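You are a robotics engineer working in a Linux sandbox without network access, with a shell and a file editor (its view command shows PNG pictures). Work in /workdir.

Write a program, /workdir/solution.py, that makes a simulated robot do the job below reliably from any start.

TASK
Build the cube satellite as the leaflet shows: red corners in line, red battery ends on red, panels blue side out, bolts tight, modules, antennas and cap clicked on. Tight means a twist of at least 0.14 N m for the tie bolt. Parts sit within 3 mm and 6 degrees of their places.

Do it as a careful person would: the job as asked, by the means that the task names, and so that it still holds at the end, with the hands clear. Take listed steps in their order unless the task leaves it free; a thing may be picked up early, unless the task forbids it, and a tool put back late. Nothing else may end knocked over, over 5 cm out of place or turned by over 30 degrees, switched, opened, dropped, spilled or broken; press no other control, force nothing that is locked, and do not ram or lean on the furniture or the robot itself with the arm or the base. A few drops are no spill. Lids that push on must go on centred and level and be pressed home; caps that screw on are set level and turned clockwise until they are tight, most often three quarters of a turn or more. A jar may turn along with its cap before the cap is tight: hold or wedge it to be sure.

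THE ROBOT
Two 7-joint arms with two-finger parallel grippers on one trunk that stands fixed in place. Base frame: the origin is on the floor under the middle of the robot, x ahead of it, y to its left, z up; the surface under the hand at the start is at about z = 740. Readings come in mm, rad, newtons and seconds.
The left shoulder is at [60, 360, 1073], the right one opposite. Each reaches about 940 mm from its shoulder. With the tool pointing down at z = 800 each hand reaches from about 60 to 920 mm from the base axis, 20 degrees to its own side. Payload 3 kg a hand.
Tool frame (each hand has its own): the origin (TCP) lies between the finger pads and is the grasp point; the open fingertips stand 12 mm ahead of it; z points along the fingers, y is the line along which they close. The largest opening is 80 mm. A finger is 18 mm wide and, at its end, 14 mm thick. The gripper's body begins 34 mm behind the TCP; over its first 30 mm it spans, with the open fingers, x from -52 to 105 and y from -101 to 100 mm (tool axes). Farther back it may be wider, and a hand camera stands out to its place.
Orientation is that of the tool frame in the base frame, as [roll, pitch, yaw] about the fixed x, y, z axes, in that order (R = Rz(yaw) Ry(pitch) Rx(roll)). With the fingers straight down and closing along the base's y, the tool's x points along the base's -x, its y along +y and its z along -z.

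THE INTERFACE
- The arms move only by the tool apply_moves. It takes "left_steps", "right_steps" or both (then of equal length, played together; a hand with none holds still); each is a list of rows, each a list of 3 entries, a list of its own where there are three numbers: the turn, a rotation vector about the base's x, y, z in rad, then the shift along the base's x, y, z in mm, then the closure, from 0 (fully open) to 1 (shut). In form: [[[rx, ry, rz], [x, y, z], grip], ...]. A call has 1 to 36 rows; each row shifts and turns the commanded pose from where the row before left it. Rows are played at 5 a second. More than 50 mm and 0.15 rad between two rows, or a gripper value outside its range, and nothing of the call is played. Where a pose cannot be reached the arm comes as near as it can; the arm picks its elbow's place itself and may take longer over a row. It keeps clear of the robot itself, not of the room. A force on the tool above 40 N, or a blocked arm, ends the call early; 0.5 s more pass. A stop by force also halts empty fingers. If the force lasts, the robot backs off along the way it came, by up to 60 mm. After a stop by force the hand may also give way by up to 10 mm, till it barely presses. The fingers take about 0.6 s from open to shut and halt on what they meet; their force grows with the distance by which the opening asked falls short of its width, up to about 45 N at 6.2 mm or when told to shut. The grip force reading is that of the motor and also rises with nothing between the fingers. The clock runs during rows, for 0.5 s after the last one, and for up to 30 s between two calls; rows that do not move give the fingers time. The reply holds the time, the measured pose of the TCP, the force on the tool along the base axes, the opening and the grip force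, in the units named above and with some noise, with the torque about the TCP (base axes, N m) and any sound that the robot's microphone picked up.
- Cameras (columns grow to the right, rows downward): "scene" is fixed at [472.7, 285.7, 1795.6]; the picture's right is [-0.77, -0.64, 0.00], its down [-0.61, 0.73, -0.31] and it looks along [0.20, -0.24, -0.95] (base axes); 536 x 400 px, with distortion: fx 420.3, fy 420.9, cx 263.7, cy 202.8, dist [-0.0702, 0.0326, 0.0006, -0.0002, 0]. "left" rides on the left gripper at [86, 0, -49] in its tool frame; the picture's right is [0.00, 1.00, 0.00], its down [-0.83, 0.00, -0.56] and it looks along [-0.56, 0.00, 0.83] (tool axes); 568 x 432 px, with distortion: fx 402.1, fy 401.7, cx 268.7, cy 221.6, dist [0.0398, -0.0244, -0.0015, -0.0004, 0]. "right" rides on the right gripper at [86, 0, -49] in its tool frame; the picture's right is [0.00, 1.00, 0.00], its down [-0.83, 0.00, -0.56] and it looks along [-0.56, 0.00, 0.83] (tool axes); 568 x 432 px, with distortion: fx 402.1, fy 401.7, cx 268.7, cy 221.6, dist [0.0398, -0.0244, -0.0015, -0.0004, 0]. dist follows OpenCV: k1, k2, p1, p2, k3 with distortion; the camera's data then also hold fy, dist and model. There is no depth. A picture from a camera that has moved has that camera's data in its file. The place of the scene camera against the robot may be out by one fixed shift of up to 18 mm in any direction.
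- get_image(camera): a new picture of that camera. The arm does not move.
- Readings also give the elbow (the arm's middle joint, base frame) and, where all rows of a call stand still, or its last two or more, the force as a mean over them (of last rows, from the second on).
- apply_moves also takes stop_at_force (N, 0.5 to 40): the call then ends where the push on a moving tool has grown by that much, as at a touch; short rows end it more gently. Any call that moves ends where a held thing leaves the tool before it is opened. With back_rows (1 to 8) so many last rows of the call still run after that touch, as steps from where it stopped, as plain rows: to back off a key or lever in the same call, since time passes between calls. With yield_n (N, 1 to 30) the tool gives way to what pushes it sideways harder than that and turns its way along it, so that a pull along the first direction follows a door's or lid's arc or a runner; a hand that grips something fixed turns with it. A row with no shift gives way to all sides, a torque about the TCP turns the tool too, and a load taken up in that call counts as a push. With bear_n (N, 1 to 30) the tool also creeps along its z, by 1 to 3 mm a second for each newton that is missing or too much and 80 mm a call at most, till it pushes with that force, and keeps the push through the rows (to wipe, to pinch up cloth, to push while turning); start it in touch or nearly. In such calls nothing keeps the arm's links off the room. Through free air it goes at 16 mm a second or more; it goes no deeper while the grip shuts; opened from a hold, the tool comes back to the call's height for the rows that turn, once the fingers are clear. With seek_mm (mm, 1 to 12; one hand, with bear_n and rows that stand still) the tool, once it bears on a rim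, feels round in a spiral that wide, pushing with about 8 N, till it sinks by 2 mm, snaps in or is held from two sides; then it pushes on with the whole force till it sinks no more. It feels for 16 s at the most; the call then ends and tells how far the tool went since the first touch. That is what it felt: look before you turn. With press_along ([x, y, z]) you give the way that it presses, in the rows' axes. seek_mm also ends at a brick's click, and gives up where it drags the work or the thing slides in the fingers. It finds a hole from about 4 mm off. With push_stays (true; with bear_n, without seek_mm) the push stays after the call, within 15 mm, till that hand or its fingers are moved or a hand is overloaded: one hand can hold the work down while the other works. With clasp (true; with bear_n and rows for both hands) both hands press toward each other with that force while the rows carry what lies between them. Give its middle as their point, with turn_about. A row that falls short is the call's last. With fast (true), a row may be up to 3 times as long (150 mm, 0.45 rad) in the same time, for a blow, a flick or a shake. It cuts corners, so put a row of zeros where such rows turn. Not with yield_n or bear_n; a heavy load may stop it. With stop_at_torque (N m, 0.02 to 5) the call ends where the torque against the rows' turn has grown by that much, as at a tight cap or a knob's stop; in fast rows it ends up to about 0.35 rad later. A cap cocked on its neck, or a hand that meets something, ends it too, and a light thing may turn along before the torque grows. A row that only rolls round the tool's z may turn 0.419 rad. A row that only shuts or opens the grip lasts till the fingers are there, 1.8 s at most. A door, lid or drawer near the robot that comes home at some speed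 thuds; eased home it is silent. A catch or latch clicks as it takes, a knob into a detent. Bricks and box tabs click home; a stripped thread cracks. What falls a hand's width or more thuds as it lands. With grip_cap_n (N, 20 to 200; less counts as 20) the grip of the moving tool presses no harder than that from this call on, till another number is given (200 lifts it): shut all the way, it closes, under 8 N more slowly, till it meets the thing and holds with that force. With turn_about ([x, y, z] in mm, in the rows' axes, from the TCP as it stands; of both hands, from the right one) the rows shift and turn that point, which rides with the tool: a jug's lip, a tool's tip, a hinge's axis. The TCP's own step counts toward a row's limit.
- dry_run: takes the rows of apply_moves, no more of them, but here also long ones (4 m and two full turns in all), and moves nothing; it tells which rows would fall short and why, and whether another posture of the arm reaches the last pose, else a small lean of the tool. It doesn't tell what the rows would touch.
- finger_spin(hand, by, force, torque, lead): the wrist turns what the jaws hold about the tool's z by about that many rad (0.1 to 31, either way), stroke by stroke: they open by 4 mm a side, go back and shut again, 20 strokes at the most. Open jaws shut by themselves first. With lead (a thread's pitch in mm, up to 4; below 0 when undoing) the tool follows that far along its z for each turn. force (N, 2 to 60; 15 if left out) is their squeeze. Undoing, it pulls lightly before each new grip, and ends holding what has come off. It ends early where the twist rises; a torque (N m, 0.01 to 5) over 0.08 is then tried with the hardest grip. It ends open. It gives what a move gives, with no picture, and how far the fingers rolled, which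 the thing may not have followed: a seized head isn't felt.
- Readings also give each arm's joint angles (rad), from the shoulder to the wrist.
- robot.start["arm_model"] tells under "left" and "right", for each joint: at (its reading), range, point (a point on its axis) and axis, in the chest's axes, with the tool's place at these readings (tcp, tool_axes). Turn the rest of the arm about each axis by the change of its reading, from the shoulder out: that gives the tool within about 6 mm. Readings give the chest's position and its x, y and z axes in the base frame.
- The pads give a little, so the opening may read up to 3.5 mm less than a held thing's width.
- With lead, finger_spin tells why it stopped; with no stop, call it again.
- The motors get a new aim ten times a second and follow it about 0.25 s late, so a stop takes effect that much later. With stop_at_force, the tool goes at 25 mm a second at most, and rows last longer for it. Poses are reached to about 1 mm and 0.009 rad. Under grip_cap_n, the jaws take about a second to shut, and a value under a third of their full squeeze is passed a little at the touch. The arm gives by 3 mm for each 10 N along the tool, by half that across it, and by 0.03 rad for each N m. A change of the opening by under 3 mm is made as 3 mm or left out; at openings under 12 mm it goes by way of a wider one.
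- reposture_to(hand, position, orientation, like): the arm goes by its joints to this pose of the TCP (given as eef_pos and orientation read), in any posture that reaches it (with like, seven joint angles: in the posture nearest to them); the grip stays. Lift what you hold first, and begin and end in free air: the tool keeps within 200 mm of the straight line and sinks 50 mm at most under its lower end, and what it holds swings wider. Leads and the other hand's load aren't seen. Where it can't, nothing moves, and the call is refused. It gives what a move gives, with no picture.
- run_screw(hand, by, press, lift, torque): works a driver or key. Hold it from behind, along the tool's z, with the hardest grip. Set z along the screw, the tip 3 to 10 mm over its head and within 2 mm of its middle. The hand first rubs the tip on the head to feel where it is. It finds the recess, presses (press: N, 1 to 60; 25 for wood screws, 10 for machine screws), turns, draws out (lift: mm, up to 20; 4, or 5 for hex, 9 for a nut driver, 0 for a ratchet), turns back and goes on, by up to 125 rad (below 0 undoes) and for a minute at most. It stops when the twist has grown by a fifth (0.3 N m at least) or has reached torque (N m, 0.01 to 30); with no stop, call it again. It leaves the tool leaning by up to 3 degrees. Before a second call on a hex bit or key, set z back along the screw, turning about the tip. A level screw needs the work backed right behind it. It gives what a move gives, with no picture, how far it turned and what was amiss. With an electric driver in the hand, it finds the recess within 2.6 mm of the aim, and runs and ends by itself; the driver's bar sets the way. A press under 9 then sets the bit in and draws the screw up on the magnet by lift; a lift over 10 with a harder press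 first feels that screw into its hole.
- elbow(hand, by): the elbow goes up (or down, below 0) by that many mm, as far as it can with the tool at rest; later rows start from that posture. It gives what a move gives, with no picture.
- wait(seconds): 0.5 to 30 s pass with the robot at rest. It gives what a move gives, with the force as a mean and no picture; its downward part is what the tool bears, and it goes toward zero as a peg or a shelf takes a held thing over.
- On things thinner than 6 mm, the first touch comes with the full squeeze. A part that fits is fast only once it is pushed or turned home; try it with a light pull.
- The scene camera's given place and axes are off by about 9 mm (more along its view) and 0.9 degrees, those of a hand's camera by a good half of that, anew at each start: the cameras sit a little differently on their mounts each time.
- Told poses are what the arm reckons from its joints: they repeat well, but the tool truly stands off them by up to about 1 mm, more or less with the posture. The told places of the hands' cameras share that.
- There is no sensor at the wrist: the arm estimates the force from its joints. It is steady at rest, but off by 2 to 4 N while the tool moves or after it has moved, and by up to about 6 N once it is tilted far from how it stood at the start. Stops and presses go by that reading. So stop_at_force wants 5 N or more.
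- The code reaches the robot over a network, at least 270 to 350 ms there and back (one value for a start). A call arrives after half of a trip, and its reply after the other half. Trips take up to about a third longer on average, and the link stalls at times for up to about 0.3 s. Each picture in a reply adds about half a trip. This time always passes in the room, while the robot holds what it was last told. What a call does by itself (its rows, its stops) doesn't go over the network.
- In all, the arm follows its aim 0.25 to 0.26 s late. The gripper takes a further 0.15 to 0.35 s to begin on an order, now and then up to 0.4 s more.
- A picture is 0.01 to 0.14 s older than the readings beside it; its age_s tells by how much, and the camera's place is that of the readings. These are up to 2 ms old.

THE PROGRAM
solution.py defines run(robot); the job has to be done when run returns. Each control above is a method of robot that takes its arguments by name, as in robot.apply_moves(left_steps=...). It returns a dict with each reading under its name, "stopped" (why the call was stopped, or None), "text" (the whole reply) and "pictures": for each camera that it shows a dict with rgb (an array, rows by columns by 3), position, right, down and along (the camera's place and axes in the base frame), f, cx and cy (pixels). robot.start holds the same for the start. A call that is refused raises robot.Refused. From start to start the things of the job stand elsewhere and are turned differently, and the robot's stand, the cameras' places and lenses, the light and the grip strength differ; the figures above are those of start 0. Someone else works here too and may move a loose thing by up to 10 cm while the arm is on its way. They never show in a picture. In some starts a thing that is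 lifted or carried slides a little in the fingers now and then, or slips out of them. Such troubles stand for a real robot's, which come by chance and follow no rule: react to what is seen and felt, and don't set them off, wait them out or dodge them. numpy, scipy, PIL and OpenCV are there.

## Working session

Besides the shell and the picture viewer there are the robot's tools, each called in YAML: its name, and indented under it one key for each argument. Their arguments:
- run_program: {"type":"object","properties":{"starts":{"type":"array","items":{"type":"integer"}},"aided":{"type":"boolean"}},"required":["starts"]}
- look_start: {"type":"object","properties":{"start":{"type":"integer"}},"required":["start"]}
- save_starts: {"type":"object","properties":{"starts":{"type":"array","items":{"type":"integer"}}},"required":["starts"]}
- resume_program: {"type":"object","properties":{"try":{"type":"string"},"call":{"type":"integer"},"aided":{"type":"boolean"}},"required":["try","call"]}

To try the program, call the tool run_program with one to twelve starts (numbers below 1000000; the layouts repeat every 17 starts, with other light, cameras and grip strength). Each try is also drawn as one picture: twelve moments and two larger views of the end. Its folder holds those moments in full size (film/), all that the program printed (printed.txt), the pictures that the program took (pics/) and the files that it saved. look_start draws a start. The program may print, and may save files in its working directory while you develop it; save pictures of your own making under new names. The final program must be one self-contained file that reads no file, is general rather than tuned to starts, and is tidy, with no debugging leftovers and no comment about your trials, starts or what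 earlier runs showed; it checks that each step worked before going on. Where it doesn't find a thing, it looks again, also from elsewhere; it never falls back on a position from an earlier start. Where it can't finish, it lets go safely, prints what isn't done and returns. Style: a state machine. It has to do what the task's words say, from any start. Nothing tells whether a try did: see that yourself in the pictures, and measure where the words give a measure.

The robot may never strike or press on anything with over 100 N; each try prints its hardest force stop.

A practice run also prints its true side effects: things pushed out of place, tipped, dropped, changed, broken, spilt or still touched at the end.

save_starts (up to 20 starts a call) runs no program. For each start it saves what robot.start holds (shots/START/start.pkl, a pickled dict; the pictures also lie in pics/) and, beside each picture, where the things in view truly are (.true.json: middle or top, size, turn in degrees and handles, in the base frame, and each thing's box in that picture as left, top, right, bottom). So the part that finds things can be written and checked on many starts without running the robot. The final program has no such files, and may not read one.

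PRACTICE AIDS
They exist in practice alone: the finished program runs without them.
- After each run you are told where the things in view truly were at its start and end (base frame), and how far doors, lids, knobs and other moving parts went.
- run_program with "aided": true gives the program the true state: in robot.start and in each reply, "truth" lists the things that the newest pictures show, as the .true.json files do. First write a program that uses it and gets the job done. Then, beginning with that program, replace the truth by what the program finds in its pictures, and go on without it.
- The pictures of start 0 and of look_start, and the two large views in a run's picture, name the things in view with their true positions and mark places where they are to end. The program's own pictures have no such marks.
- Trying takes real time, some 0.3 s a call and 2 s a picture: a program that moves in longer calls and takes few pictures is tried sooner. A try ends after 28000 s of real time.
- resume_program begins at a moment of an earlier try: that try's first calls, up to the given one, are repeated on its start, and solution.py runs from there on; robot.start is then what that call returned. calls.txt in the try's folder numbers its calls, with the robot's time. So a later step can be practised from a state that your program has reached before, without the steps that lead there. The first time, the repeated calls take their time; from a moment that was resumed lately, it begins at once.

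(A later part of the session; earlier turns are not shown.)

```bash
cd /workdir && cut -c1-900 runs/021_start3/out.txt
```

```text
other arm 13 slack 64 0.8s {'stopped': None, 'text': 'every row is in reach', 'every row is in reach': '', 'truth': [{'name': 'yellow battery deck', 'centre': [619.0, 250.0, 757.0], 'size': [100.0, 100.0, 33.0], 'yaw': -80.0, 'tilt': 0, 'foot_top_z': [740.0, 773.0]}, {'name': 'green computer deck', 'centre': [643.0, 448.0, 757.0], 'size': [100.0, 100.0, 33.0], 'yaw': -103.0, 'tilt': 0, 'foot_top_z': [740.0, 773.0]}, {'name': 'blue radio deck', 'centre': [807.0, 290.0, 757.0], 'size': [100.0, 100.0, 33.0], 'yaw': -111.0, 'tilt': 0, 'foot_top_z': [740.0, 773.0]}, {'name': 'top plate', 'centre': [801.0, 467.0, 751.0], 'size': [100.0, 100.0, 22.0], 'yaw': -106.0, 'tilt': 0, 'foot_top_z': [740.0, 762.0]}, {'name': 'battery cell', 'centre': [609.0, -70.0, 755.0], 'size': [65.0, 18.0, 18.0], 'yaw': -90.0, 'tilt': 0, 'foot_top_z': [746.0, 764.0]}, {'name': 'battery cell', 'centre': [651.0, -69.0
ok 13 slack 64 0.4s {'stopped': None, 'text': 'every row is in reach', 'every row is in reach': '', 'truth': [{'name': 'yellow battery deck', 'centre': [619.0, 250.0, 757.0], 'size': [100.0, 100.0, 33.0], 'yaw': -80.0, 'tilt': 0, 'foot_top_z': [740.0, 773.0]}, {'name': 'green computer deck', 'centre': [643.0, 448.0, 757.0], 'size': [100.0, 100.0, 33.0], 'yaw': -103.0, 'tilt': 0, 'foot_top_z': [740.0, 773.0]}, {'name': 'blue radio deck', 'centre': [807.0, 290.0, 757.0], 'size': [100.0, 100.0, 33.0], 'yaw': -111.0, 'tilt': 0, 'foot_top_z': [740.0, 773.0]}, {'name': 'top plate', 'centre': [801.0, 467.0, 751.0], 'size': [100.0, 100.0, 22.0], 'yaw': -106.0, 'tilt': 0, 'foot_top_z': [740.0, 762.0]}, {'name': 'battery cell', 'centre': [609.0, -70.0, 755.0], 'size':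 [65.0, 18.0, 18.0], 'yaw': -90.0, 'tilt': 0, 'foot_top_z': [746.0, 764.0]}, {'name': 'battery cell', 'centre': [651.0, -69.0, 755.0
far 12 slack -87 0.7s {'stopped': None, 'text': 'right hand would fall short: row 9, 10, 11, 12 (row 9: the arm is stretched; short by 24.0 mm and 0.175 rad; no clear posture reaches the last pose from here)', 'right hand would fall short': 'row 9, 10, 11, 12 (row 9: the arm is stretched; short by 24.0 mm and 0.175 rad; no clear posture reaches the last pose from here)', 'truth': [{'name': 'yellow battery deck', 'centre': [619.0, 250.0, 757.0], 'size': [100.0, 100.0, 33.0], 'yaw': -80.0, 'tilt': 0, 'foot_top_z': [740.0, 773.0]}, {'name': 'green computer deck', 'centre': [643.0, 448.0, 757.0], 'size': [100.0, 100.0, 33.0], 'yaw': -103.0, 'tilt': 0, 'foot_top_z': [740.0, 773.0]}, {'name': 'blue radio deck', 'centre': [807.0, 290.0, 757.0], 'size': [100.0, 100.0, 33.0], 'yaw': -111.0, 'tilt': 0, 'foot_top_z': [740.0, 773.0]}, {'name': 'top plate', 'centre': [801.0, 467.0, 751.0], 'size': [1
right slot 33 slack 30 0.4s {'stopped': None, 'text': 'every row is in reach', 'every row is in reach': '', 'truth': [{'name': 'yellow battery deck', 'centre': [619.0, 250.0, 757.0], 'size': [100.0, 100.0, 33.0], 'yaw': -80.0, 'tilt': 0, 'foot_top_z': [740.0, 773.0]}, {'name': 'green computer deck', 'centre': [643.0, 448.0, 757.0], 'size': [100.0, 100.0, 33.0], 'yaw': -103.0, 'tilt': 0, 'foot_top_z': [740.0, 773.0]}, {'name': 'blue radio deck', 'centre': [807.0, 290.0, 757.0], 'size': [100.0, 100.0, 33.0], 'yaw': -111.0, 'tilt': 0, 'foot_top_z': [740.0, 773.0]}, {'name': 'top plate', 'centre': [801.0, 467.0, 751.0], 'size': [100.0, 100.0, 22.0], 'yaw': -106.0, 'tilt': 0, 'foot_top_z': [740.0, 762.0]}, {'name': 'battery cell', 'centre': [609.0, -70.0, 755.0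], 'size': [65.0, 18.0, 18.0], 'yaw': -90.0, 'tilt': 0, 'foot_top_z': [746.0, 764.0]}, {'name': 'battery cell', 'centre': [651.0, -69.
yaw 8 slack 115 0.4s {'stopped': None, 'text': 'every row is in reach', 'every row is in reach': '', 'truth': [{'name': 'yellow battery deck', 'centre': [619.0, 250.0, 757.0], 'size': [100.0, 100.0, 33.0], 'yaw': -80.0, 'tilt': 0, 'foot_top_z': [740.0, 773.0]}, {'name': 'green computer deck', 'centre': [643.0, 448.0, 757.0], 'size': [100.0, 100.0, 33.0], 'yaw': -103.0, 'tilt': 0, 'foot_top_z': [740.0, 773.0]}, {'name': 'blue radio deck', 'centre': [807.0, 290.0, 757.0], 'size': [100.0, 100.0, 33.0], 'yaw': -111.0, 'tilt': 0, 'foot_top_z': [740.0, 773.0]}, {'name': 'top plate', 'centre': [801.0, 467.0, 751.0], 'size': [100.0, 100.0, 22.0], 'yaw': -106.0, 'tilt': 0, 'foot_top_z': [740.0, 762.0]}, {'name': 'battery cell', 'centre': [609.0, -70.0, 755.0], 'size': [65.0, 18.0, 18.0], 'yaw': -90.0, 'tilt': 0, 'foot_top_z': [746.0, 764.0]}, {'name': 'battery cell', 'centre': [651.0, -69.0, 755.
yaw 16 slack 115 0.3s {'stopped': None, 'text': 'every row is in reach', 'every row is in reach': '', 'truth': [{'name': 'yellow battery deck', 'centre': [619.0, 250.0, 757.0], 'size': [100.0, 100.0, 33.0], 'yaw': -80.0, 'tilt': 0, 'foot_top_z': [740.0, 773.0]}, {'name': 'green computer deck', 'centre': [643.0, 448.0, 757.0], 'size': [100.0, 100.0, 33.0], 'yaw': -103.0, 'tilt': 0, 'foot_top_z': [740.0, 773.0]}, {'name': 'blue radio deck', 'centre': [807.0, 290.0, 757.0], 'size': [100.0, 100.0, 33.0], 'yaw': -111.0, 'tilt': 0, 'foot_top_z': [740.0, 773.0]}, {'name': 'top plate', 'centre': [801.0, 467.0, 751.0], 'size': [100.0, 100.0, 22.0], 'yaw': -106.0, 'tilt': 0, 'foot_top_z': [740.0, 762.0]}, {'name': 'battery cell', 'centre': [609.0, -70.0, 755.0], 'size':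 [65.0, 18.0, 18.0], 'yaw': -90.0, 'tilt': 0, 'foot_top_z': [746.0, 764.0]}, {'name': 'battery cell', 'centre': [651.0, -69.0, 755
{'at': [0.14137, 0.14067, 0.08203, 1.94133, -0.01274, 1.06011, 0.22916], 'range': [[-2.86234, 2.86234], [-1.72788, 1.72788], [-2.86234, 2.86234], [0.10472, 3.03687], [-2.86234, 2.86234], [-0.57596, 3.12414], [-3.64774, 2.07694]], 'point': [[60.0, -360.0, 0.0], [60.0, -360.0, 0.0], [103.8, -353.8, 312.9], [183.5, -335.6, 301.4], [549.3, -251.4, 185.6], [549.3, -251.4, 185.6], [635.0, -231.4, 78.6]], 'axis': [[0.0, 0.0, 1.0], [-0.1409, 0.99, 0.0], [0.1387, 0.0197, 0.9901], [-0.2208, 0.9753, 0.0115], [0.8496, 0.1981, -0.4888], [-0.2269, 0.9739, 0.0004], [-0.0001, 0.0004, -1.0]], 'slides': [False, False, False, False, False, False, False], 'tcp': [634.9, -231.4, -21.4], 'tool_axes': [[-1.0, 0.0003, 0.0001], [0.0003, 1.0, 0.0004], [-0.0001, 0.0004, -1.0]]}
```

```bash
cd /workdir; ls; ls src dev runs; wc -l src/*; cat src/a_geometry.py src/b_shapes.py
```

```text
dev
pics
runs
shots
solution.py
src
start0
tmp
dev:
arm0.py
ba1.py
base.py
cam.py
e1.py
e2.py
e3.py
e4.py
g0.py
g1.py
g2.py
g3.py
he_left.npy
he_right.npy
log.py
mont.py
sh.py
t.py
t1.py
t2.py
t3.py
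t4.py
t6.py
vis0.py
x1.py
x2.py
x3.py
x4.py
x5.py
x6.py
x7.py
x8.py

runs:
002_start1
003_start0
004_start0
005_start0
006_start0
007_start0
008_start0
009_start0
010_start0
011_start0
012_start0
012_start1
012_start2
012_start3
012_start4
012_start5
013_start0
013_start1
013_start2
013_start3
013_start4
013_start5
013_start6
013_start7
014_start0
014_start1
014_start2
014_start4
015_start0
015_start1
015_start2
015_start4
016_start3
017_start3
018_start3
019_start3
020_start3
021_start3

src:
a_geometry.py
b_shapes.py
c_vision.py
   78 src/a_geometry.py
  228 src/b_shapes.py
  315 src/c_vision.py
  621 total
"""Builds the cube satellite of the leaflet with two arms and their cameras.

Every thing is a shape of boxes and cylinders. The shapes are fitted to the
pictures, on the table and in the fingers, and grips and ways are planned
against them. The state machine at the end takes each part through
find, pick, carry, set, secure and check. Lengths are in mm.
"""
import functools
import itertools
from collections import namedtuple

import cv2
import numpy as np
from numpy.linalg import inv, norm
from scipy.spatial.transform import Rotation

# ---------------------------------------------------------------- geometry

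X, Y, UP = np.eye(3)
TABLE = 740.0


def turn(vector):
    return Rotation.from_rotvec(vector).as_matrix()


def turn_of(matrix):
    return Rotation.from_matrix(matrix).as_rotvec()


def pose(point=(0, 0, 0), axes=np.eye(3)):
    result = np.eye(4)
    result[:3, :3], result[:3, 3] = axes, point
    return result


def at(x=0.0, y=0.0, z=0.0, yaw=0.0, pitch=0.0, roll=0.0):
    """A pose from a place and three angles in degrees."""
    angles = Rotation.from_euler('xyz', (roll, pitch, yaw), degrees=True)
    return pose((x, y, z), angles.as_matrix())


def tool(x=0.0, y=0.0, z=0.0, yaw=0.0, lean=0.0):
    """Fingers down. Yaw 0 has the camera behind; a lean raises the camera."""
    return at(x, y, z, yaw, 180 + lean)


def shifted(where, by):
    return pose(where[:3, 3] + by, where[:3, :3])


def placed(where, points):
    return np.asarray(points) @ where[:3, :3].T + where[:3, 3]


def unit(vectors):
    return vectors / (norm(vectors, axis=-1, keepdims=True) + 1e-9)


def nudged(where, twist, frame):
    """The pose after a small shift and turn given in another frame."""
    return frame @ pose(twist[:3], turn(twist[3:])) @ inv(frame) @ where


def apart(a, b):
    """Distance and angle in degrees between two poses."""
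    return (norm(a[:3, 3] - b[:3, 3]),
            np.degrees(norm(turn_of(a[:3, :3].T @ b[:3, :3]))))


def tilt_of(where):
    return np.degrees(np.arccos(np.clip(where[2, 2], -1, 1)))


def yaw_of(where):
    return np.degrees(np.arctan2(where[1, 0], where[0, 0]))


# ------------------------------------------------------------------ shapes

Solid = namedtuple('Solid', 'middle half is_round colour')
PAINT = 0.3


def box(x, y, z, colour='grey'):
    """Each size is a pair of bounds, or one number for plus and minus it."""
    bounds = np.array([(-s, s) if np.isscalar(s) else sorted(s) for s in (x, y, z)])
    return Solid(bounds.mean(1), (bounds[:, 1] - bounds[:, 0]) / 2, False, colour)


def rod(x, y, radius, z, colour='grey'):
    return box((x - radius, x + radius), (y - radius, y + radius), z, colour)._replace(is_round=True)


def coat(level):
    """The bounds of paint on a face."""
    return level - np.sign(level) * PAINT, level + np.sign(level) * 0.02


def moved(solids, by):
    return [solid._replace(middle=solid.middle + by) for solid in solids]


def spread(half, spacing):
    count = max(1, round(2 * half / spacing))
    return (2 * np.arange(count) + 1 - count) * half / count


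def edges_of(solid, spacing):
    """Yields point, direction, the two faces' normals and a sideways radius."""
    middle, half = solid.middle, solid.half
    if solid.is_round:
        for angle in spread(np.pi, min(0.7, spacing / half[0])):
            out = np.array([np.cos(angle), np.sin(angle), 0])
            for end in (UP, -UP):
                yield middle + out * half[0] + end * half[2], np.cross(UP, out), end, out, 0
        for z, side in itertools.product(spread(half[2], spacing), (1, -1)):
            if half[2] > 1:
                yield middle + UP * z, UP, X, -X, side * half[0]
        return
    for k, a, b in itertools.product(range(3), (1, -1), (1, -1)):
        along, one, other = np.roll(np.eye(3), -k, axis=0)
        for s in spread(half[k], spacing) if half[k] > 0.9 else ():
            yield middle + along * s + (a * one + b * other) * half, along, a * one, b * other, 0


def faces_of(solid, spacing):
    """Yields point and normal."""
    middle, half = solid.middle, solid.half
    if solid.is_round:
        for angle, z in itertools.product(spread(np.pi, min(1, spacing / half[0])),
                                          spread(half[2], spacing)):
            out = np.array([np.cos(angle), np.sin(angle), 0])
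            if half[2] > 1:
                yield middle + out * half[0] + UP * z, out
    for k, sign in itertools.product([2] if solid.is_round else range(3), (1, -1)):
        out, one, other = np.roll(np.eye(3), -k, axis=0)
        for a, b in itertools.product(spread(half @ one, spacing), spread(half @ other, spacing)):
            fits = np.hypot(a, b) < 0.85 * half[0] if solid.is_round else True
            if fits and min(half @ one, half @ other) > 0.7:
                yield middle + sign * out * half + a * one + b * other, sign * out


class Body:
    """Solids that rays can meet."""

    def __init__(self, solids):
        self.solids = solids
        self.middle, self.half, self.is_round, self.colour = map(np.array, zip(*solids))
        low, high = (self.middle - self.half).min(0), (self.middle + self.half).max(0)
        self.centre, self.radius = (low + high) / 2, norm(high - low) / 2

    def first_hit(self, origins, rays, grow=0.0):
        """For each ray, at how many of its lengths its line enters a solid."""
        rays = np.atleast_2d(rays) + 1e-7
        origins = np.atleast_2d(origins)
        half = np.maximum(self.half + np.reshape(grow, (-1, 1)), 0)
        start = [origins[:, k, None] - self.middle[:, k] for k in range(3)]
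        near, far = -np.inf, np.inf
        for k in range(3):
            middle, width = -start[k] / rays[:, k, None], half[:, k] / abs(rays[:, k, None])
            near, far = np.maximum(near, middle - width), np.minimum(far, middle + width)
        k = self.is_round
        if k.any():
            x, y, dx, dy = start[0][:, k], start[1][:, k], rays[:, :1], rays[:, 1:2]
            a, b = dx * dx + dy * dy, x * dx + y * dy
            root = np.sqrt(np.maximum(b * b - a * (x * x + y * y - half[k, 0] ** 2), 0))
            near[:, k] = np.maximum(near[:, k], (-b - root) / a)
            far[:, k] = np.minimum(far[:, k], (-b + root) / a)
        return np.where(near < far, near, np.inf).min(1)

    def colour_at(self, points):
        """The colour of the last solid around each point; '' in the air."""
        offset = abs(points[:, None] - self.middle)
        inside = (offset < self.half).all(2)
        inside &= ~self.is_round | (norm(offset[..., :2], axis=2) < self.half[:, 0])
        last = len(self.solids) - 1 - inside[:, ::-1].argmax(1)
        return np.where(inside.any(1), self.colour[last], '')


class Shape(Body):
    """A body with points along its edges and on its faces.

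    A search starts from patches of the key colour, of about the given area,
    that show at one of the anchors.
    """

    def __init__(self, solids, spacing, key=None, area=0, anchors=((0, 0, 0),)):
        super().__init__(solids)
        self.key, self.area, self.anchors = key, area, np.array(anchors, float)
        rows = [row for solid in solids for row in edges_of(solid, spacing)]
        point, along, one, other, side = map(np.array, zip(*rows))
        air, left, right, core = (self.colour_at(point + 0.1 * (a * one + b * other))
                                  for a, b in ((1, 1), (1, -1), (-1, 1), (-1, -1)))
        smooth = ((air == left) & (right == core)) | ((air == right) & (left == core))
        keep = (((air == '') | (left == '') | (right == '')) & ~smooth) | (side != 0)
        self.edge, self.along, self.side = point[keep], along[keep], side[keep]
        self.flanks = one[keep], other[keep]
        rows = [row for solid in solids for row in faces_of(solid, 1.6 * spacing)]
        point, normal = map(np.array, zip(*rows))
        keep = self.colour_at(point + 0.1 * normal) == ''
        self.skin = np.vstack([self.edge[self.side == 0], point[keep]])
        colour = self.colour_at(point - 0.1 * normal)
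        keep &= np.isin(colour, list(HUES) + ['dark'])
        self.face, self.normal, self.face_colour = point[keep], normal[keep], colour[keep]

    def outline(self, where, eye):
        """Edge points and their directions as seen from eye."""
        points, along = placed(where, self.edge), self.along @ where[:3, :3].T
        return points + self.side[:, None] * unit(np.cross(along, eye - points)), along


# Hue in degrees, its tolerance and the least saturation of each colour.
HUES = {'red': (357, 13, 0.35), 'orange': (19, 10, 0.5), 'yellow': (45, 15, 0.4),
        'green': (140, 28, 0.27), 'teal': (184, 17, 0.35), 'blue': (219, 16, 0.42),
        'purple': (268, 21, 0.3)}
CORNERS = [(1, 1), (1, -1), (-1, -1), (-1, 1)]
STOREY, SLOT, HOLE, PEG = 28.0, 46.4, 43.0, 37.0


def plate(height):
    """The square plate with four holes and a red corner, as on the jig and the top."""
    red = [box(x, y, (0, height + 0.02), 'red') for x, y in (
        ((-50.02, -39), (22, 39)), ((-39, -24), (26, 50.02)))]
    holes = [rod(HOLE * a, HOLE * b, 2.6, coat(height), 'dark') for a, b in CORNERS]
    return [box(50, 50, (0, height))] + red + holes


def deck(colour):
    solids = [box(44.5, 36, (1, 2.6), colour), box(36, 44.5, (1, 2.6), colour)]
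    for a, b in CORNERS:
        paint = 'red' if (a, b) == (-1, 1) else 'grey'
        solids += [box((36 * a, 50 * a), (36 * b, 50 * b), (0, STOREY), paint),
                   rod(HOLE * a, HOLE * b, 2.85, coat(STOREY), 'dark')]
        for low, high in ((48, 50), (42.5, 44.7)):
            solids += [box((33 * a, 36 * a), (low * b, high * b), (0, STOREY), paint),
                       box((low * a, high * a), (33 * b, 36 * b), (0, STOREY), paint)]
    for y in (39, -39):
        solids += [rod(8, y, 4.5, (2, STOREY), 'brass'), rod(8, y, 2, (STOREY, 32))]
    return solids


def battery_deck():
    solids = deck('yellow') + [box(5.9, 20, (2, 24), 'dark')]
    for a in (1, -1):
        solids += [box((20.5 * a, 38.5 * a), (-33, -8.7), coat(2.6), 'red'),
                   box((24 * a, 35 * a), (-35.5, -33.5), (2, 16), 'red'),
                   box((24 * a, 35 * a), (33.5, 35.5), (2, 16))]
        solids += [box((x * a - 1, x * a + 1), (y - 3.3, y + 3.3), (2, 11), 'dark')
                   for x in (19.3, 39.7) for y in (24, -24)]
    return Shape(solids, 4, 'yellow', 5000)


def socket_deck(colour):
    rim = [box((-37.35, -34.6), 18.35, (2, 9)), box((-17.4, -14.65), 18.35, (2, 9)),
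           box((-37.35, -14.65), (15.6, 18.35), (2, 9)), box((-37.35, -14.65), (-18.35, -15.6), (2, 9))]
    return Shape(deck(colour) + rim + [box((2, 22), 18, (2, 23))], 4, colour, 5000)


def module(colour):
    solids = [box(8, 15, (0, 20), colour), box(5, 11, (19.7, 20.3), 'dark')]
    return Shape(solids, 2, colour, 700, [(0, 0, 10)])


BOLT_SOLIDS = [rod(0, 0, 2.5, (0, 100)), rod(0, 0, 9.7, (99.8, 111.5), 'dark')]
ANTENNA_SOLIDS = [rod(0, 0, 6.7, (1, 21), 'yellow'), rod(0, 0, 5, (0, 24), 'yellow'),
                  rod(0, 0, 2, (24, 76.5), 'dark')]
PANEL_SOLIDS = [box(1, 35.2, (2.5, 80.3)), box(1, 32.8, (0, 82.8)),
                box(coat(-1), 32, (4, 79), 'gold'), box(coat(-1.02), 27.7, (7.6, 39.9), 'dark'),
                box(coat(-1.02), 27.7, (42.8, 75.2), 'dark')]
BOLT_SLOTS = [at(0, y, 4) for y in (66, 22, -22, -66)]
ANTENNA_SLOTS = [at(0, y, 4) for y in (20, -20)]
PANEL_SLOTS = [at(x, y, 4) for x in (-24, 24) for y in (46, -46)]
CELL_SLOTS = [at(x, 0, 15, roll=90) for x in (-21, 21)]


class Catalogue:
    """The shapes of the parts and their holders."""

    def __init__(self):
        self.jig = Shape(
            [box(69.8, 77.6, (-22, -11.5), 'dark'), box(13.8, 69.1, (-12, -3.5))] + moved(plate(12), -12 * UP),
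            4, 'red', 500, [(-34, 35, 0)])
        self.yellow = battery_deck()
        self.green, self.blue = socket_deck('green'), socket_deck('blue')
        self.top = Shape(
            plate(6) + [rod(0, 0, 11.8, (6, 20.8), 'dark')]
            + [rod(x, 0, 3, (6, 13.3), 'yellow') for x in (PEG, -PEG)]
            + [rod(8, y, 2.45, coat(6), 'dark') for y in (39, -39)], 3, 'red', 500, [(-34, 35, 6)])
        self.orange, self.purple = module('orange'), module('purple')
        self.cell = Shape([rod(0, 0, 9, (-32.2, 20), 'teal'), rod(0, 0, 9, (20, 31.5), 'red')],
                          2.5, 'teal', 950, [(0, 0, -6)])
        self.cap = Shape([rod(0, 0, 14.5, (0, 16), 'red')], 2, 'red', 850, [(0, 0, 8)])
        self.bolt = Shape(BOLT_SOLIDS, 2.5, 'dark', 400, [(0, 0, 106)])
        self.antenna = Shape(ANTENNA_SOLIDS, 2, 'yellow', 250, [(0, 0, 12)])
        self.panel = Shape(PANEL_SOLIDS, 3, 'dark', 3000, [(0, 0, 41.5)])
        self.cradle = Shape([box(38, 36, (0, 4))] + [
            box((x - 1.5, x + 1.5), (y - 2.5, y + 2.5), (4, 12))
            for x in (-32, -10, 10, 32) for y in (21, -21)], 4)
        self.bolt_block = Shape([box(14, 82, (0, 44))], 5)
        self.antenna_stand = Shape([box(14, 34, (0, 4))], 3)
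        self.panel_rack = Shape([box(35, 90, (0, 4))] + [
            solid for slot in PANEL_SLOTS for solid in moved(
                [box(5, 39.7, (0, 16)), box(1.7, 36.5, coat(16), 'slot')], slot[:3, 3])], 5)
```

```bash
cd /workdir; cat src/c_vision.py
```

```text
# ------------------------------------------------------------------ vision

MOUNT = pose((86, 0, -49), np.array([[0, 1, 0], [-0.8269, 0, -0.5624], [-0.5624, 0, 0.8269]]).T)
Fit = namedtuple('Fit', 'pose edges colour count')
NO_FIT = Fit(None, 0.0, 0.0, 0)

# How freely a fit may shift (mm) and turn (rad) a thing along its frame's axes.
STANDING = (20, 20, 0.7, 0.002, 0.002, 0.5)
LOOSE = (20, 20, 10, 0.2, 0.2, 0.5)


def merit(fit):
    return fit.edges + 0.5 * fit.colour if fit.count >= 20 else 0.0


@functools.lru_cache(maxsize=64)
def fingers(gap):
    """Both fingers at this opening, in the tool's frame."""
    steps = ((0, 14, (5, 12)), (0, 18, (-5, 5)), (1, 22, (-14, -5)), (3, 27, (-34, -14)))
    return Body([box(8.9, (side * (gap / 2 + inner), side * (gap / 2 + outer)), z)
                 for side in (1, -1) for inner, outer, z in steps])


def ramp(values, middle, width):
    return np.clip((values - middle) / width + 0.5, 0, 1)


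class Picture:
    """A hand camera's picture without distortion and colour cast."""

    def __init__(self, raw, hand, mount, gain, gap):
        self.hand, self.fingers = hand, fingers(round(gap))
        self.focal = np.array([raw['f'], raw.get('fy', raw['f'])])
        self.centre = np.array([raw['cx'], raw['cy']])
        self.size = np.array(raw['rgb'].shape[1::-1])
        lens = np.diag([*self.focal, 1])
        lens[:2, 2] = self.centre
        maps = cv2.initUndistortRectifyMap(lens, np.array(raw.get('dist', np.zeros(5)), float), None,
                                           lens, tuple(map(int, self.size)), cv2.CV_32FC1)
        self.valid = ((maps[0] > 3) & (maps[0] < self.size[0] - 4)
                      & (maps[1] > 3) & (maps[1] < self.size[1] - 4))
        rgb = cv2.remap(np.float32(raw['rgb']), *maps, cv2.INTER_CUBIC, borderMode=cv2.BORDER_REPLICATE)
        rgb = np.maximum(rgb, 0) * np.float32(gain)
        self.rgb = cv2.GaussianBlur(rgb / max(60, float(np.median(rgb[::8, ::8]))), (0, 0), 0.6)
        self.maps = {}
        self.mount_on(mount)

    def mount_on(self, mount):
        self.camera = self.hand @ mount
        self.eye, self.axes = self.camera[:3, 3], self.camera[:3, :3]

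    def project(self, points):
        local = (points - self.eye) @ self.axes
        depth = np.maximum(local[..., 2:], 1)
        return local[..., :2] / depth * self.focal + self.centre, depth[..., 0]

    def ray(self, pixel):
        return self.axes @ np.append((pixel - self.centre) / self.focal, 1)

    def sample(self, image, pixels):
        """The nearest values of an image, 0 outside the picture."""
        u = np.clip(pixels[..., 0] + 0.5, 0, self.size[0] - 1).astype(int)
        v = np.clip(pixels[..., 1] + 0.5, 0, self.size[1] - 1).astype(int)
        return image[v, u] * self.valid[v, u]

    def sees(self, points, scene):
        """Which points lie in the picture with nothing of the scene before them."""
        shown = self.sample(self.valid, self.project(points)[0])
        for body, where, grow in [(self.fingers, self.hand, 1.2)] + [(*s, -0.15) for s in scene]:
            back = inv(where)
            eye, rays = placed(back, self.eye), (points - self.eye) @ where[:3, :3]
            test = shown & (norm(np.cross(unit(rays), body.centre - eye), axis=1) < body.radius + 2)
            if test.any():
                reach = 1 - 0.8 / norm(rays[test], axis=1)
                shown[test] = body.first_hit(eye, rays[test], grow) > reach
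        return shown

    def hsv(self):
        return cv2.split(cv2.cvtColor(self.rgb, cv2.COLOR_RGB2HSV))

    def colour(self, name):
        """How much each pixel is of that colour, from 0 to 1."""
        if name not in self.maps:
            hue, saturation, value = self.hsv
            if name == 'dark':
                self.maps[name] = 1 - ramp(value, 0.62, 0.2)
            else:
                middle, width, least = HUES[name]
                self.maps[name] = (ramp(saturation, least, 0.15) * ramp(value, 0.12, 0.08)
                                   * (1 - ramp(abs((hue - middle + 180) % 360 - 180), width, 6)))
        return self.maps[name]

    def flow(self, blur):
        """The smoothed direction of the edges, as the cosine and sine of twice their angle."""
        if blur not in self.maps:
            root = np.sqrt(self.rgb)
            gx, gy = cv2.Sobel(root, -1, 1, 0, scale=1 / 8), cv2.Sobel(root, -1, 0, 1, scale=1 / 8)
            xx, yy, xy = (cv2.transform(m, np.ones((1, 3))) for m in (gx * gx, gy * gy, gx * gy))
            weight = max(1, 0.6 * blur) / (xx + yy + 0.03 ** 2)
            self.maps[blur] = [cv2.GaussianBlur(m * weight, (0, 0), blur) for m in (yy - xx, -2 * xy)]
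        return self.maps[blur]

    def patches(self, colour):
        """Middle and area in pixels of each patch of a colour."""
        mask = np.uint8(self.colour(colour) > 0.5)
        if colour == 'dark':
            mask = cv2.morphologyEx(mask, cv2.MORPH_OPEN, np.ones((7, 7), np.uint8))
        else:
            mask = cv2.morphologyEx(mask, cv2.MORPH_CLOSE, np.ones((7, 7), np.uint8))
        _, _, stats, middles = cv2.connectedComponentsWithStats(mask)
        return list(zip(middles[1:], stats[1:, cv2.CC_STAT_AREA]))


class Edges:
    """The picture's edges that lie across a shape's visible edge points."""

    def __init__(self, picture, shape, where, scene, reach):
        points, along = shape.outline(where, picture.eye)
        shown = picture.sees(points, [(shape, where)] + scene)
        shown &= norm(np.cross(unit(points - picture.eye), along), axis=1) > 0.2
        self.points, along = points[shown], along[shown]
        pixels, depth = picture.project(self.points)
        tangent = unit(picture.project(self.points + 0.2 * along)[0] - pixels)
        normal = tangent[:, ::-1] * (-1, 1)
        # Pixels along the normal for each mm that a point moves.
        self.gain = np.c_[normal * picture.focal, -(normal * (pixels - picture.centre)).sum(1)]
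        self.gain = self.gain / depth[:, None] @ picture.axes.T
        steps = np.arange(-reach - 1, reach + 1.1, 0.5)
        self.strength = self.offset = np.zeros((len(pixels), len(steps) - 4))
        if not len(pixels):
            return
        profile = 0
        for side in (-1.5, 0, 1.5):
            grid = np.float32((pixels + side * tangent)[:, None] + normal[:, None] * steps[:, None])
            profile += cv2.remap(picture.rgb, grid[..., 0], grid[..., 1], cv2.INTER_CUBIC,
                                 borderMode=cv2.BORDER_REPLICATE) / 3
        slope = norm(profile[:, 2:] - profile[:, :-2], axis=2)
        before, here, after = slope[:, :-2], slope[:, 1:-1], slope[:, 2:]
        contrast = here / (0.4 + profile[:, 2:-2].mean(2))
        self.strength = np.sqrt(contrast) * ((here > before) & (here >= after) & (contrast > 0.03))
        self.offset = steps[2:-2] + 0.25 * (before - after) / np.minimum(before - 2 * here + after, -1e-9)

    def misses(self, shift, width):
        """Distance to the likeliest edge once the points have shifted, and its weight."""
        miss = self.offset - shift[:, None]
        best = (self.strength / (1 + (miss / width) ** 2)).argmax(1)
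        rows = np.arange(len(best))
        miss, strength = miss[rows, best], self.strength[rows, best]
        return miss * (strength > 0), np.minimum(strength / 0.3, 1) / (1 + (miss / width) ** 2) ** 2

    def slopes(self, frame):
        """Pixels for each shift along and turn about the frame's axes."""
        axes = frame[:3, :3]
        return np.c_[self.gain @ axes, np.cross(self.points - frame[:3, 3], self.gain) @ axes]

    def matched(self):
        return ((self.strength > 0) & (abs(self.offset) < 1)).any(1)


def solve(edges, slopes, so_far, freedom, widths):
    """The step that best lays the points on the edges, held back by freedom."""
    stiffness = 4 / np.square(freedom)
    step = np.zeros(len(freedom))
    for width in widths:
        matrix, vector = np.diag(stiffness), -stiffness * (so_far + step)
        for some, slope in zip(edges, slopes):
            miss, weight = some.misses(slope @ step, width)
            matrix += slope.T * weight @ slope
            vector += slope.T @ (weight * miss)
        step += np.linalg.solve(matrix, vector)
    return step


def judge(pictures, shape, where, scene):
    """How well the edges and the colours of a shape at this pose show in the pictures."""
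    matched, shares = [], {}
    points, normals = placed(where, shape.face), shape.normal @ where[:3, :3].T
    for picture in pictures:
        matched.extend(Edges(picture, shape, where, scene, 2).matched())
        shown = (unit(picture.eye - points) * normals).sum(1) > 0.2
        shown[shown] = picture.sees(points[shown], [(shape, where)] + scene)
        pixels = picture.project(points)[0]
        for name in set(shape.face_colour[shown]):
            shares.setdefault(name, []).extend(
                picture.sample(picture.colour(name), pixels[shown & (shape.face_colour == name)]))
    shares = [np.mean(values) for values in shares.values() if len(values) >= 4]
    return Fit(where, np.mean(matched or [0]), np.mean(shares or [0.5]), len(matched))


def refine(pictures, shape, where, scene, freedom, frame=None, reaches=(7, 4, 2), prior=None):
    """Fits a shape to the edges near a pose. The freedom counts from prior, in frame."""
    prior = where if prior is None else prior
    frame = pose(prior[:3, 3]) if frame is None else frame
    local = inv(frame) @ where @ inv(prior) @ frame
    twist = np.r_[local[:3, 3], turn_of(local[:3, :3])]
    for reach in reaches:
        edges = [Edges(picture, shape, where, scene, reach) for picture in pictures]
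        pivot = shifted(frame, frame[:3, :3] @ twist[:3])
        twist += solve(edges, [some.slopes(pivot) for some in edges], twist, freedom,
                       np.geomspace(0.7 * reach, max(0.7, 0.25 * reach), 4))
        where = nudged(prior, twist, frame)
    return judge(pictures, shape, where, scene)


def rough_scores(picture, shape, poses, blur):
    """A quick measure of agreement for many poses at once."""
    local = np.float32(inv(picture.camera) @ poses)
    axes, origin = local[:, :3, :3].transpose(0, 2, 1), local[:, None, :3, 3]
    eye = -(axes @ origin.transpose(0, 2, 1))[..., 0]

    def facing(points, normals):
        return eye @ normals.T > (points * normals).sum(1)

    def flatten(points):
        return points[..., :2] / np.maximum(points[..., 2:], 1)

    some = np.linspace(0, len(shape.edge) - 1, min(len(shape.edge), 220)).astype(int)
    points, along = np.float32(shape.edge[some]) @ axes + origin, np.float32(shape.along[some]) @ axes
    rounded = shape.side[some] != 0
    points[:, rounded] += shape.side[some][rounded, None] * unit(
        np.cross(along[:, rounded], points[:, rounded]))
    shown = facing(shape.edge[some], shape.flanks[0][some]) | facing(shape.edge[some], shape.flanks[1][some])
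    flat = flatten(points)
    du, dv = (along[..., k] - flat[..., k] * along[..., 2] for k in (0, 1))
    cosine, sine = (picture.sample(m, flat * picture.focal + picture.centre) for m in picture.flow(blur))
    agreement = (cosine * (du * du - dv * dv) + sine * 2 * du * dv) / (du * du + dv * dv + 1e-6)
    score = (agreement * shown).sum(1) / (shown.sum(1) + 1)
    names = set(shape.face_colour)
    for name in names:
        some = np.flatnonzero(shape.face_colour == name)
        some = some[np.linspace(0, len(some) - 1, min(len(some), 50)).astype(int)]
        pixels = flatten(np.float32(shape.face[some]) @ axes + origin) * picture.focal + picture.centre
        shown = facing(shape.face[some], shape.normal[some])
        share = (picture.sample(picture.colour(name), pixels) * shown).sum(1) + 0.5
        score += 0.7 * share / (shown.sum(1) + 1) / len(names)
    return score


def best_guesses(pictures, shape, poses, spread_by, frame=None, keep=3):
    """Scatters poses around the best ones, ever closer, and returns a few different ones."""
    random = np.random.default_rng(0)
    for blur, scale, count in ((5, 1, 12), (5, 0.6, 8), (2, 0.3, 6), (2, 0, keep)):
        scores = sum(rough_scores(picture, shape, poses, blur) for picture in pictures)
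        probes = shape.edge[::len(shape.edge) // 8]
        marks = probes @ poses[:, :3, :3].transpose(0, 2, 1) + poses[:, None, :3, 3]
        best = []
        while len(best) < count and np.isfinite(scores).any():
            index = scores.argmax()
            best.append(poses[index])
            scores[norm(marks - marks[index], axis=2).mean(1) < 0.1 * shape.radius] = -np.inf
        poses = np.repeat(best, 40, axis=0)
        twists = random.normal(size=(len(poses), 6)) * spread_by * scale
        twists[::40] = 0
        if frame is not None:
            twists = twists @ np.kron(np.eye(2), frame[:3, :3].T)
        pivots = poses[:, :3, :3] @ shape.centre + poses[:, :3, 3] if frame is None else frame[:3, 3]
        turns = turn(twists[:, 3:])
        poses[:, :3, :3] = turns @ poses[:, :3, :3]
        poses[:, :3, 3] = (turns @ (poses[:, :3, 3] - pivots)[..., None])[..., 0] + pivots + twists[:, :3]
    return best


def search(pictures, shape, rests, scene, rises=(0,), tilted=False):
    """Fits of a shape to each fitting patch of its key colour, the best first.

    rests are the poses in which it may lie on the table, but for place and yaw.
    """
    fits, tried = [], []
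    spread_by = np.array([0.07 * shape.radius + 1.5] * 2 + [0, 0, 0, 0.09])
    if tilted:
        spread_by[2:5] = 3, 0.15, 0.15
    yaws = np.array([at(yaw=yaw) for yaw in range(0, 360, 10)])
    for picture in pictures:
        for pixel, area in picture.patches(shape.key):
            ray, poses = picture.ray(pixel), []
            for rest, anchor, rise in itertools.product(rests, shape.anchors, rises):
                depth = (TABLE + rise + placed(rest, anchor)[2] - picture.eye[2]) / min(ray[2], -1e-3)
                if 40 < depth < 700 and 0.2 < area * depth ** 2 / picture.focal.prod() / shape.area < 3:
                    spot = picture.eye + depth * ray
                    turned = yaws @ rest
                    turned[:, :3, 3] = spot - turned[:, :3, :3] @ anchor
                    poses.extend(turned)
            if not poses or any(norm(spot - other) < 8 for other in tried):
                continue
            tried.append(spot)
            guesses = best_guesses(pictures, shape, np.array(poses), spread_by)
            freedom = LOOSE if tilted else (20, 20, 3, 0.01, 0.01, 0.5)
            fits.append(max((refine(pictures, shape, guess, scene, freedom) for guess in guesses), key=merit))
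    return sorted(fits, key=merit, reverse=True)


def calibrate(pictures, shape, mount, where, seen_at):
    """The camera's true mount and a standing shape's pose, from several views of it."""
    freedom = np.array([8, 8, 8, 0.03, 0.03, 0.03, 30, 30, 1, 0.001, 0.001, 0.5])
    twist, first_mount, first_where = np.zeros(12), mount, where
    for reach in (0, 0, 3, 2, 2):
        edges, slopes = [], []
        for picture, local in zip(pictures, seen_at):
            picture.mount_on(mount)
            some = Edges(picture, shape, where if reach else picture.camera @ local, [], reach or 2)
            if not reach:
                # Keep the edges of this view's own fit, however far the common pose is from it.
                common = placed(where @ inv(picture.camera @ local), some.points)
                some.offset = some.offset - ((common - some.points) * some.gain).sum(1, keepdims=True)
            edges.append(some)
            slopes.append(np.c_[-some.slopes(picture.camera), some.slopes(pose(where[:3, 3]))])
        twist += solve(edges, slopes, twist, freedom, (1.5, 1, 0.7) if reach else (100, 10, 3))
        mount = first_mount @ pose(twist[:3], turn(twist[3:6]))
        where = nudged(first_where, twist[6:], pose(first_where[:3, 3]))
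    for picture in pictures:
        picture.mount_on(mount)
    return mount, where
```

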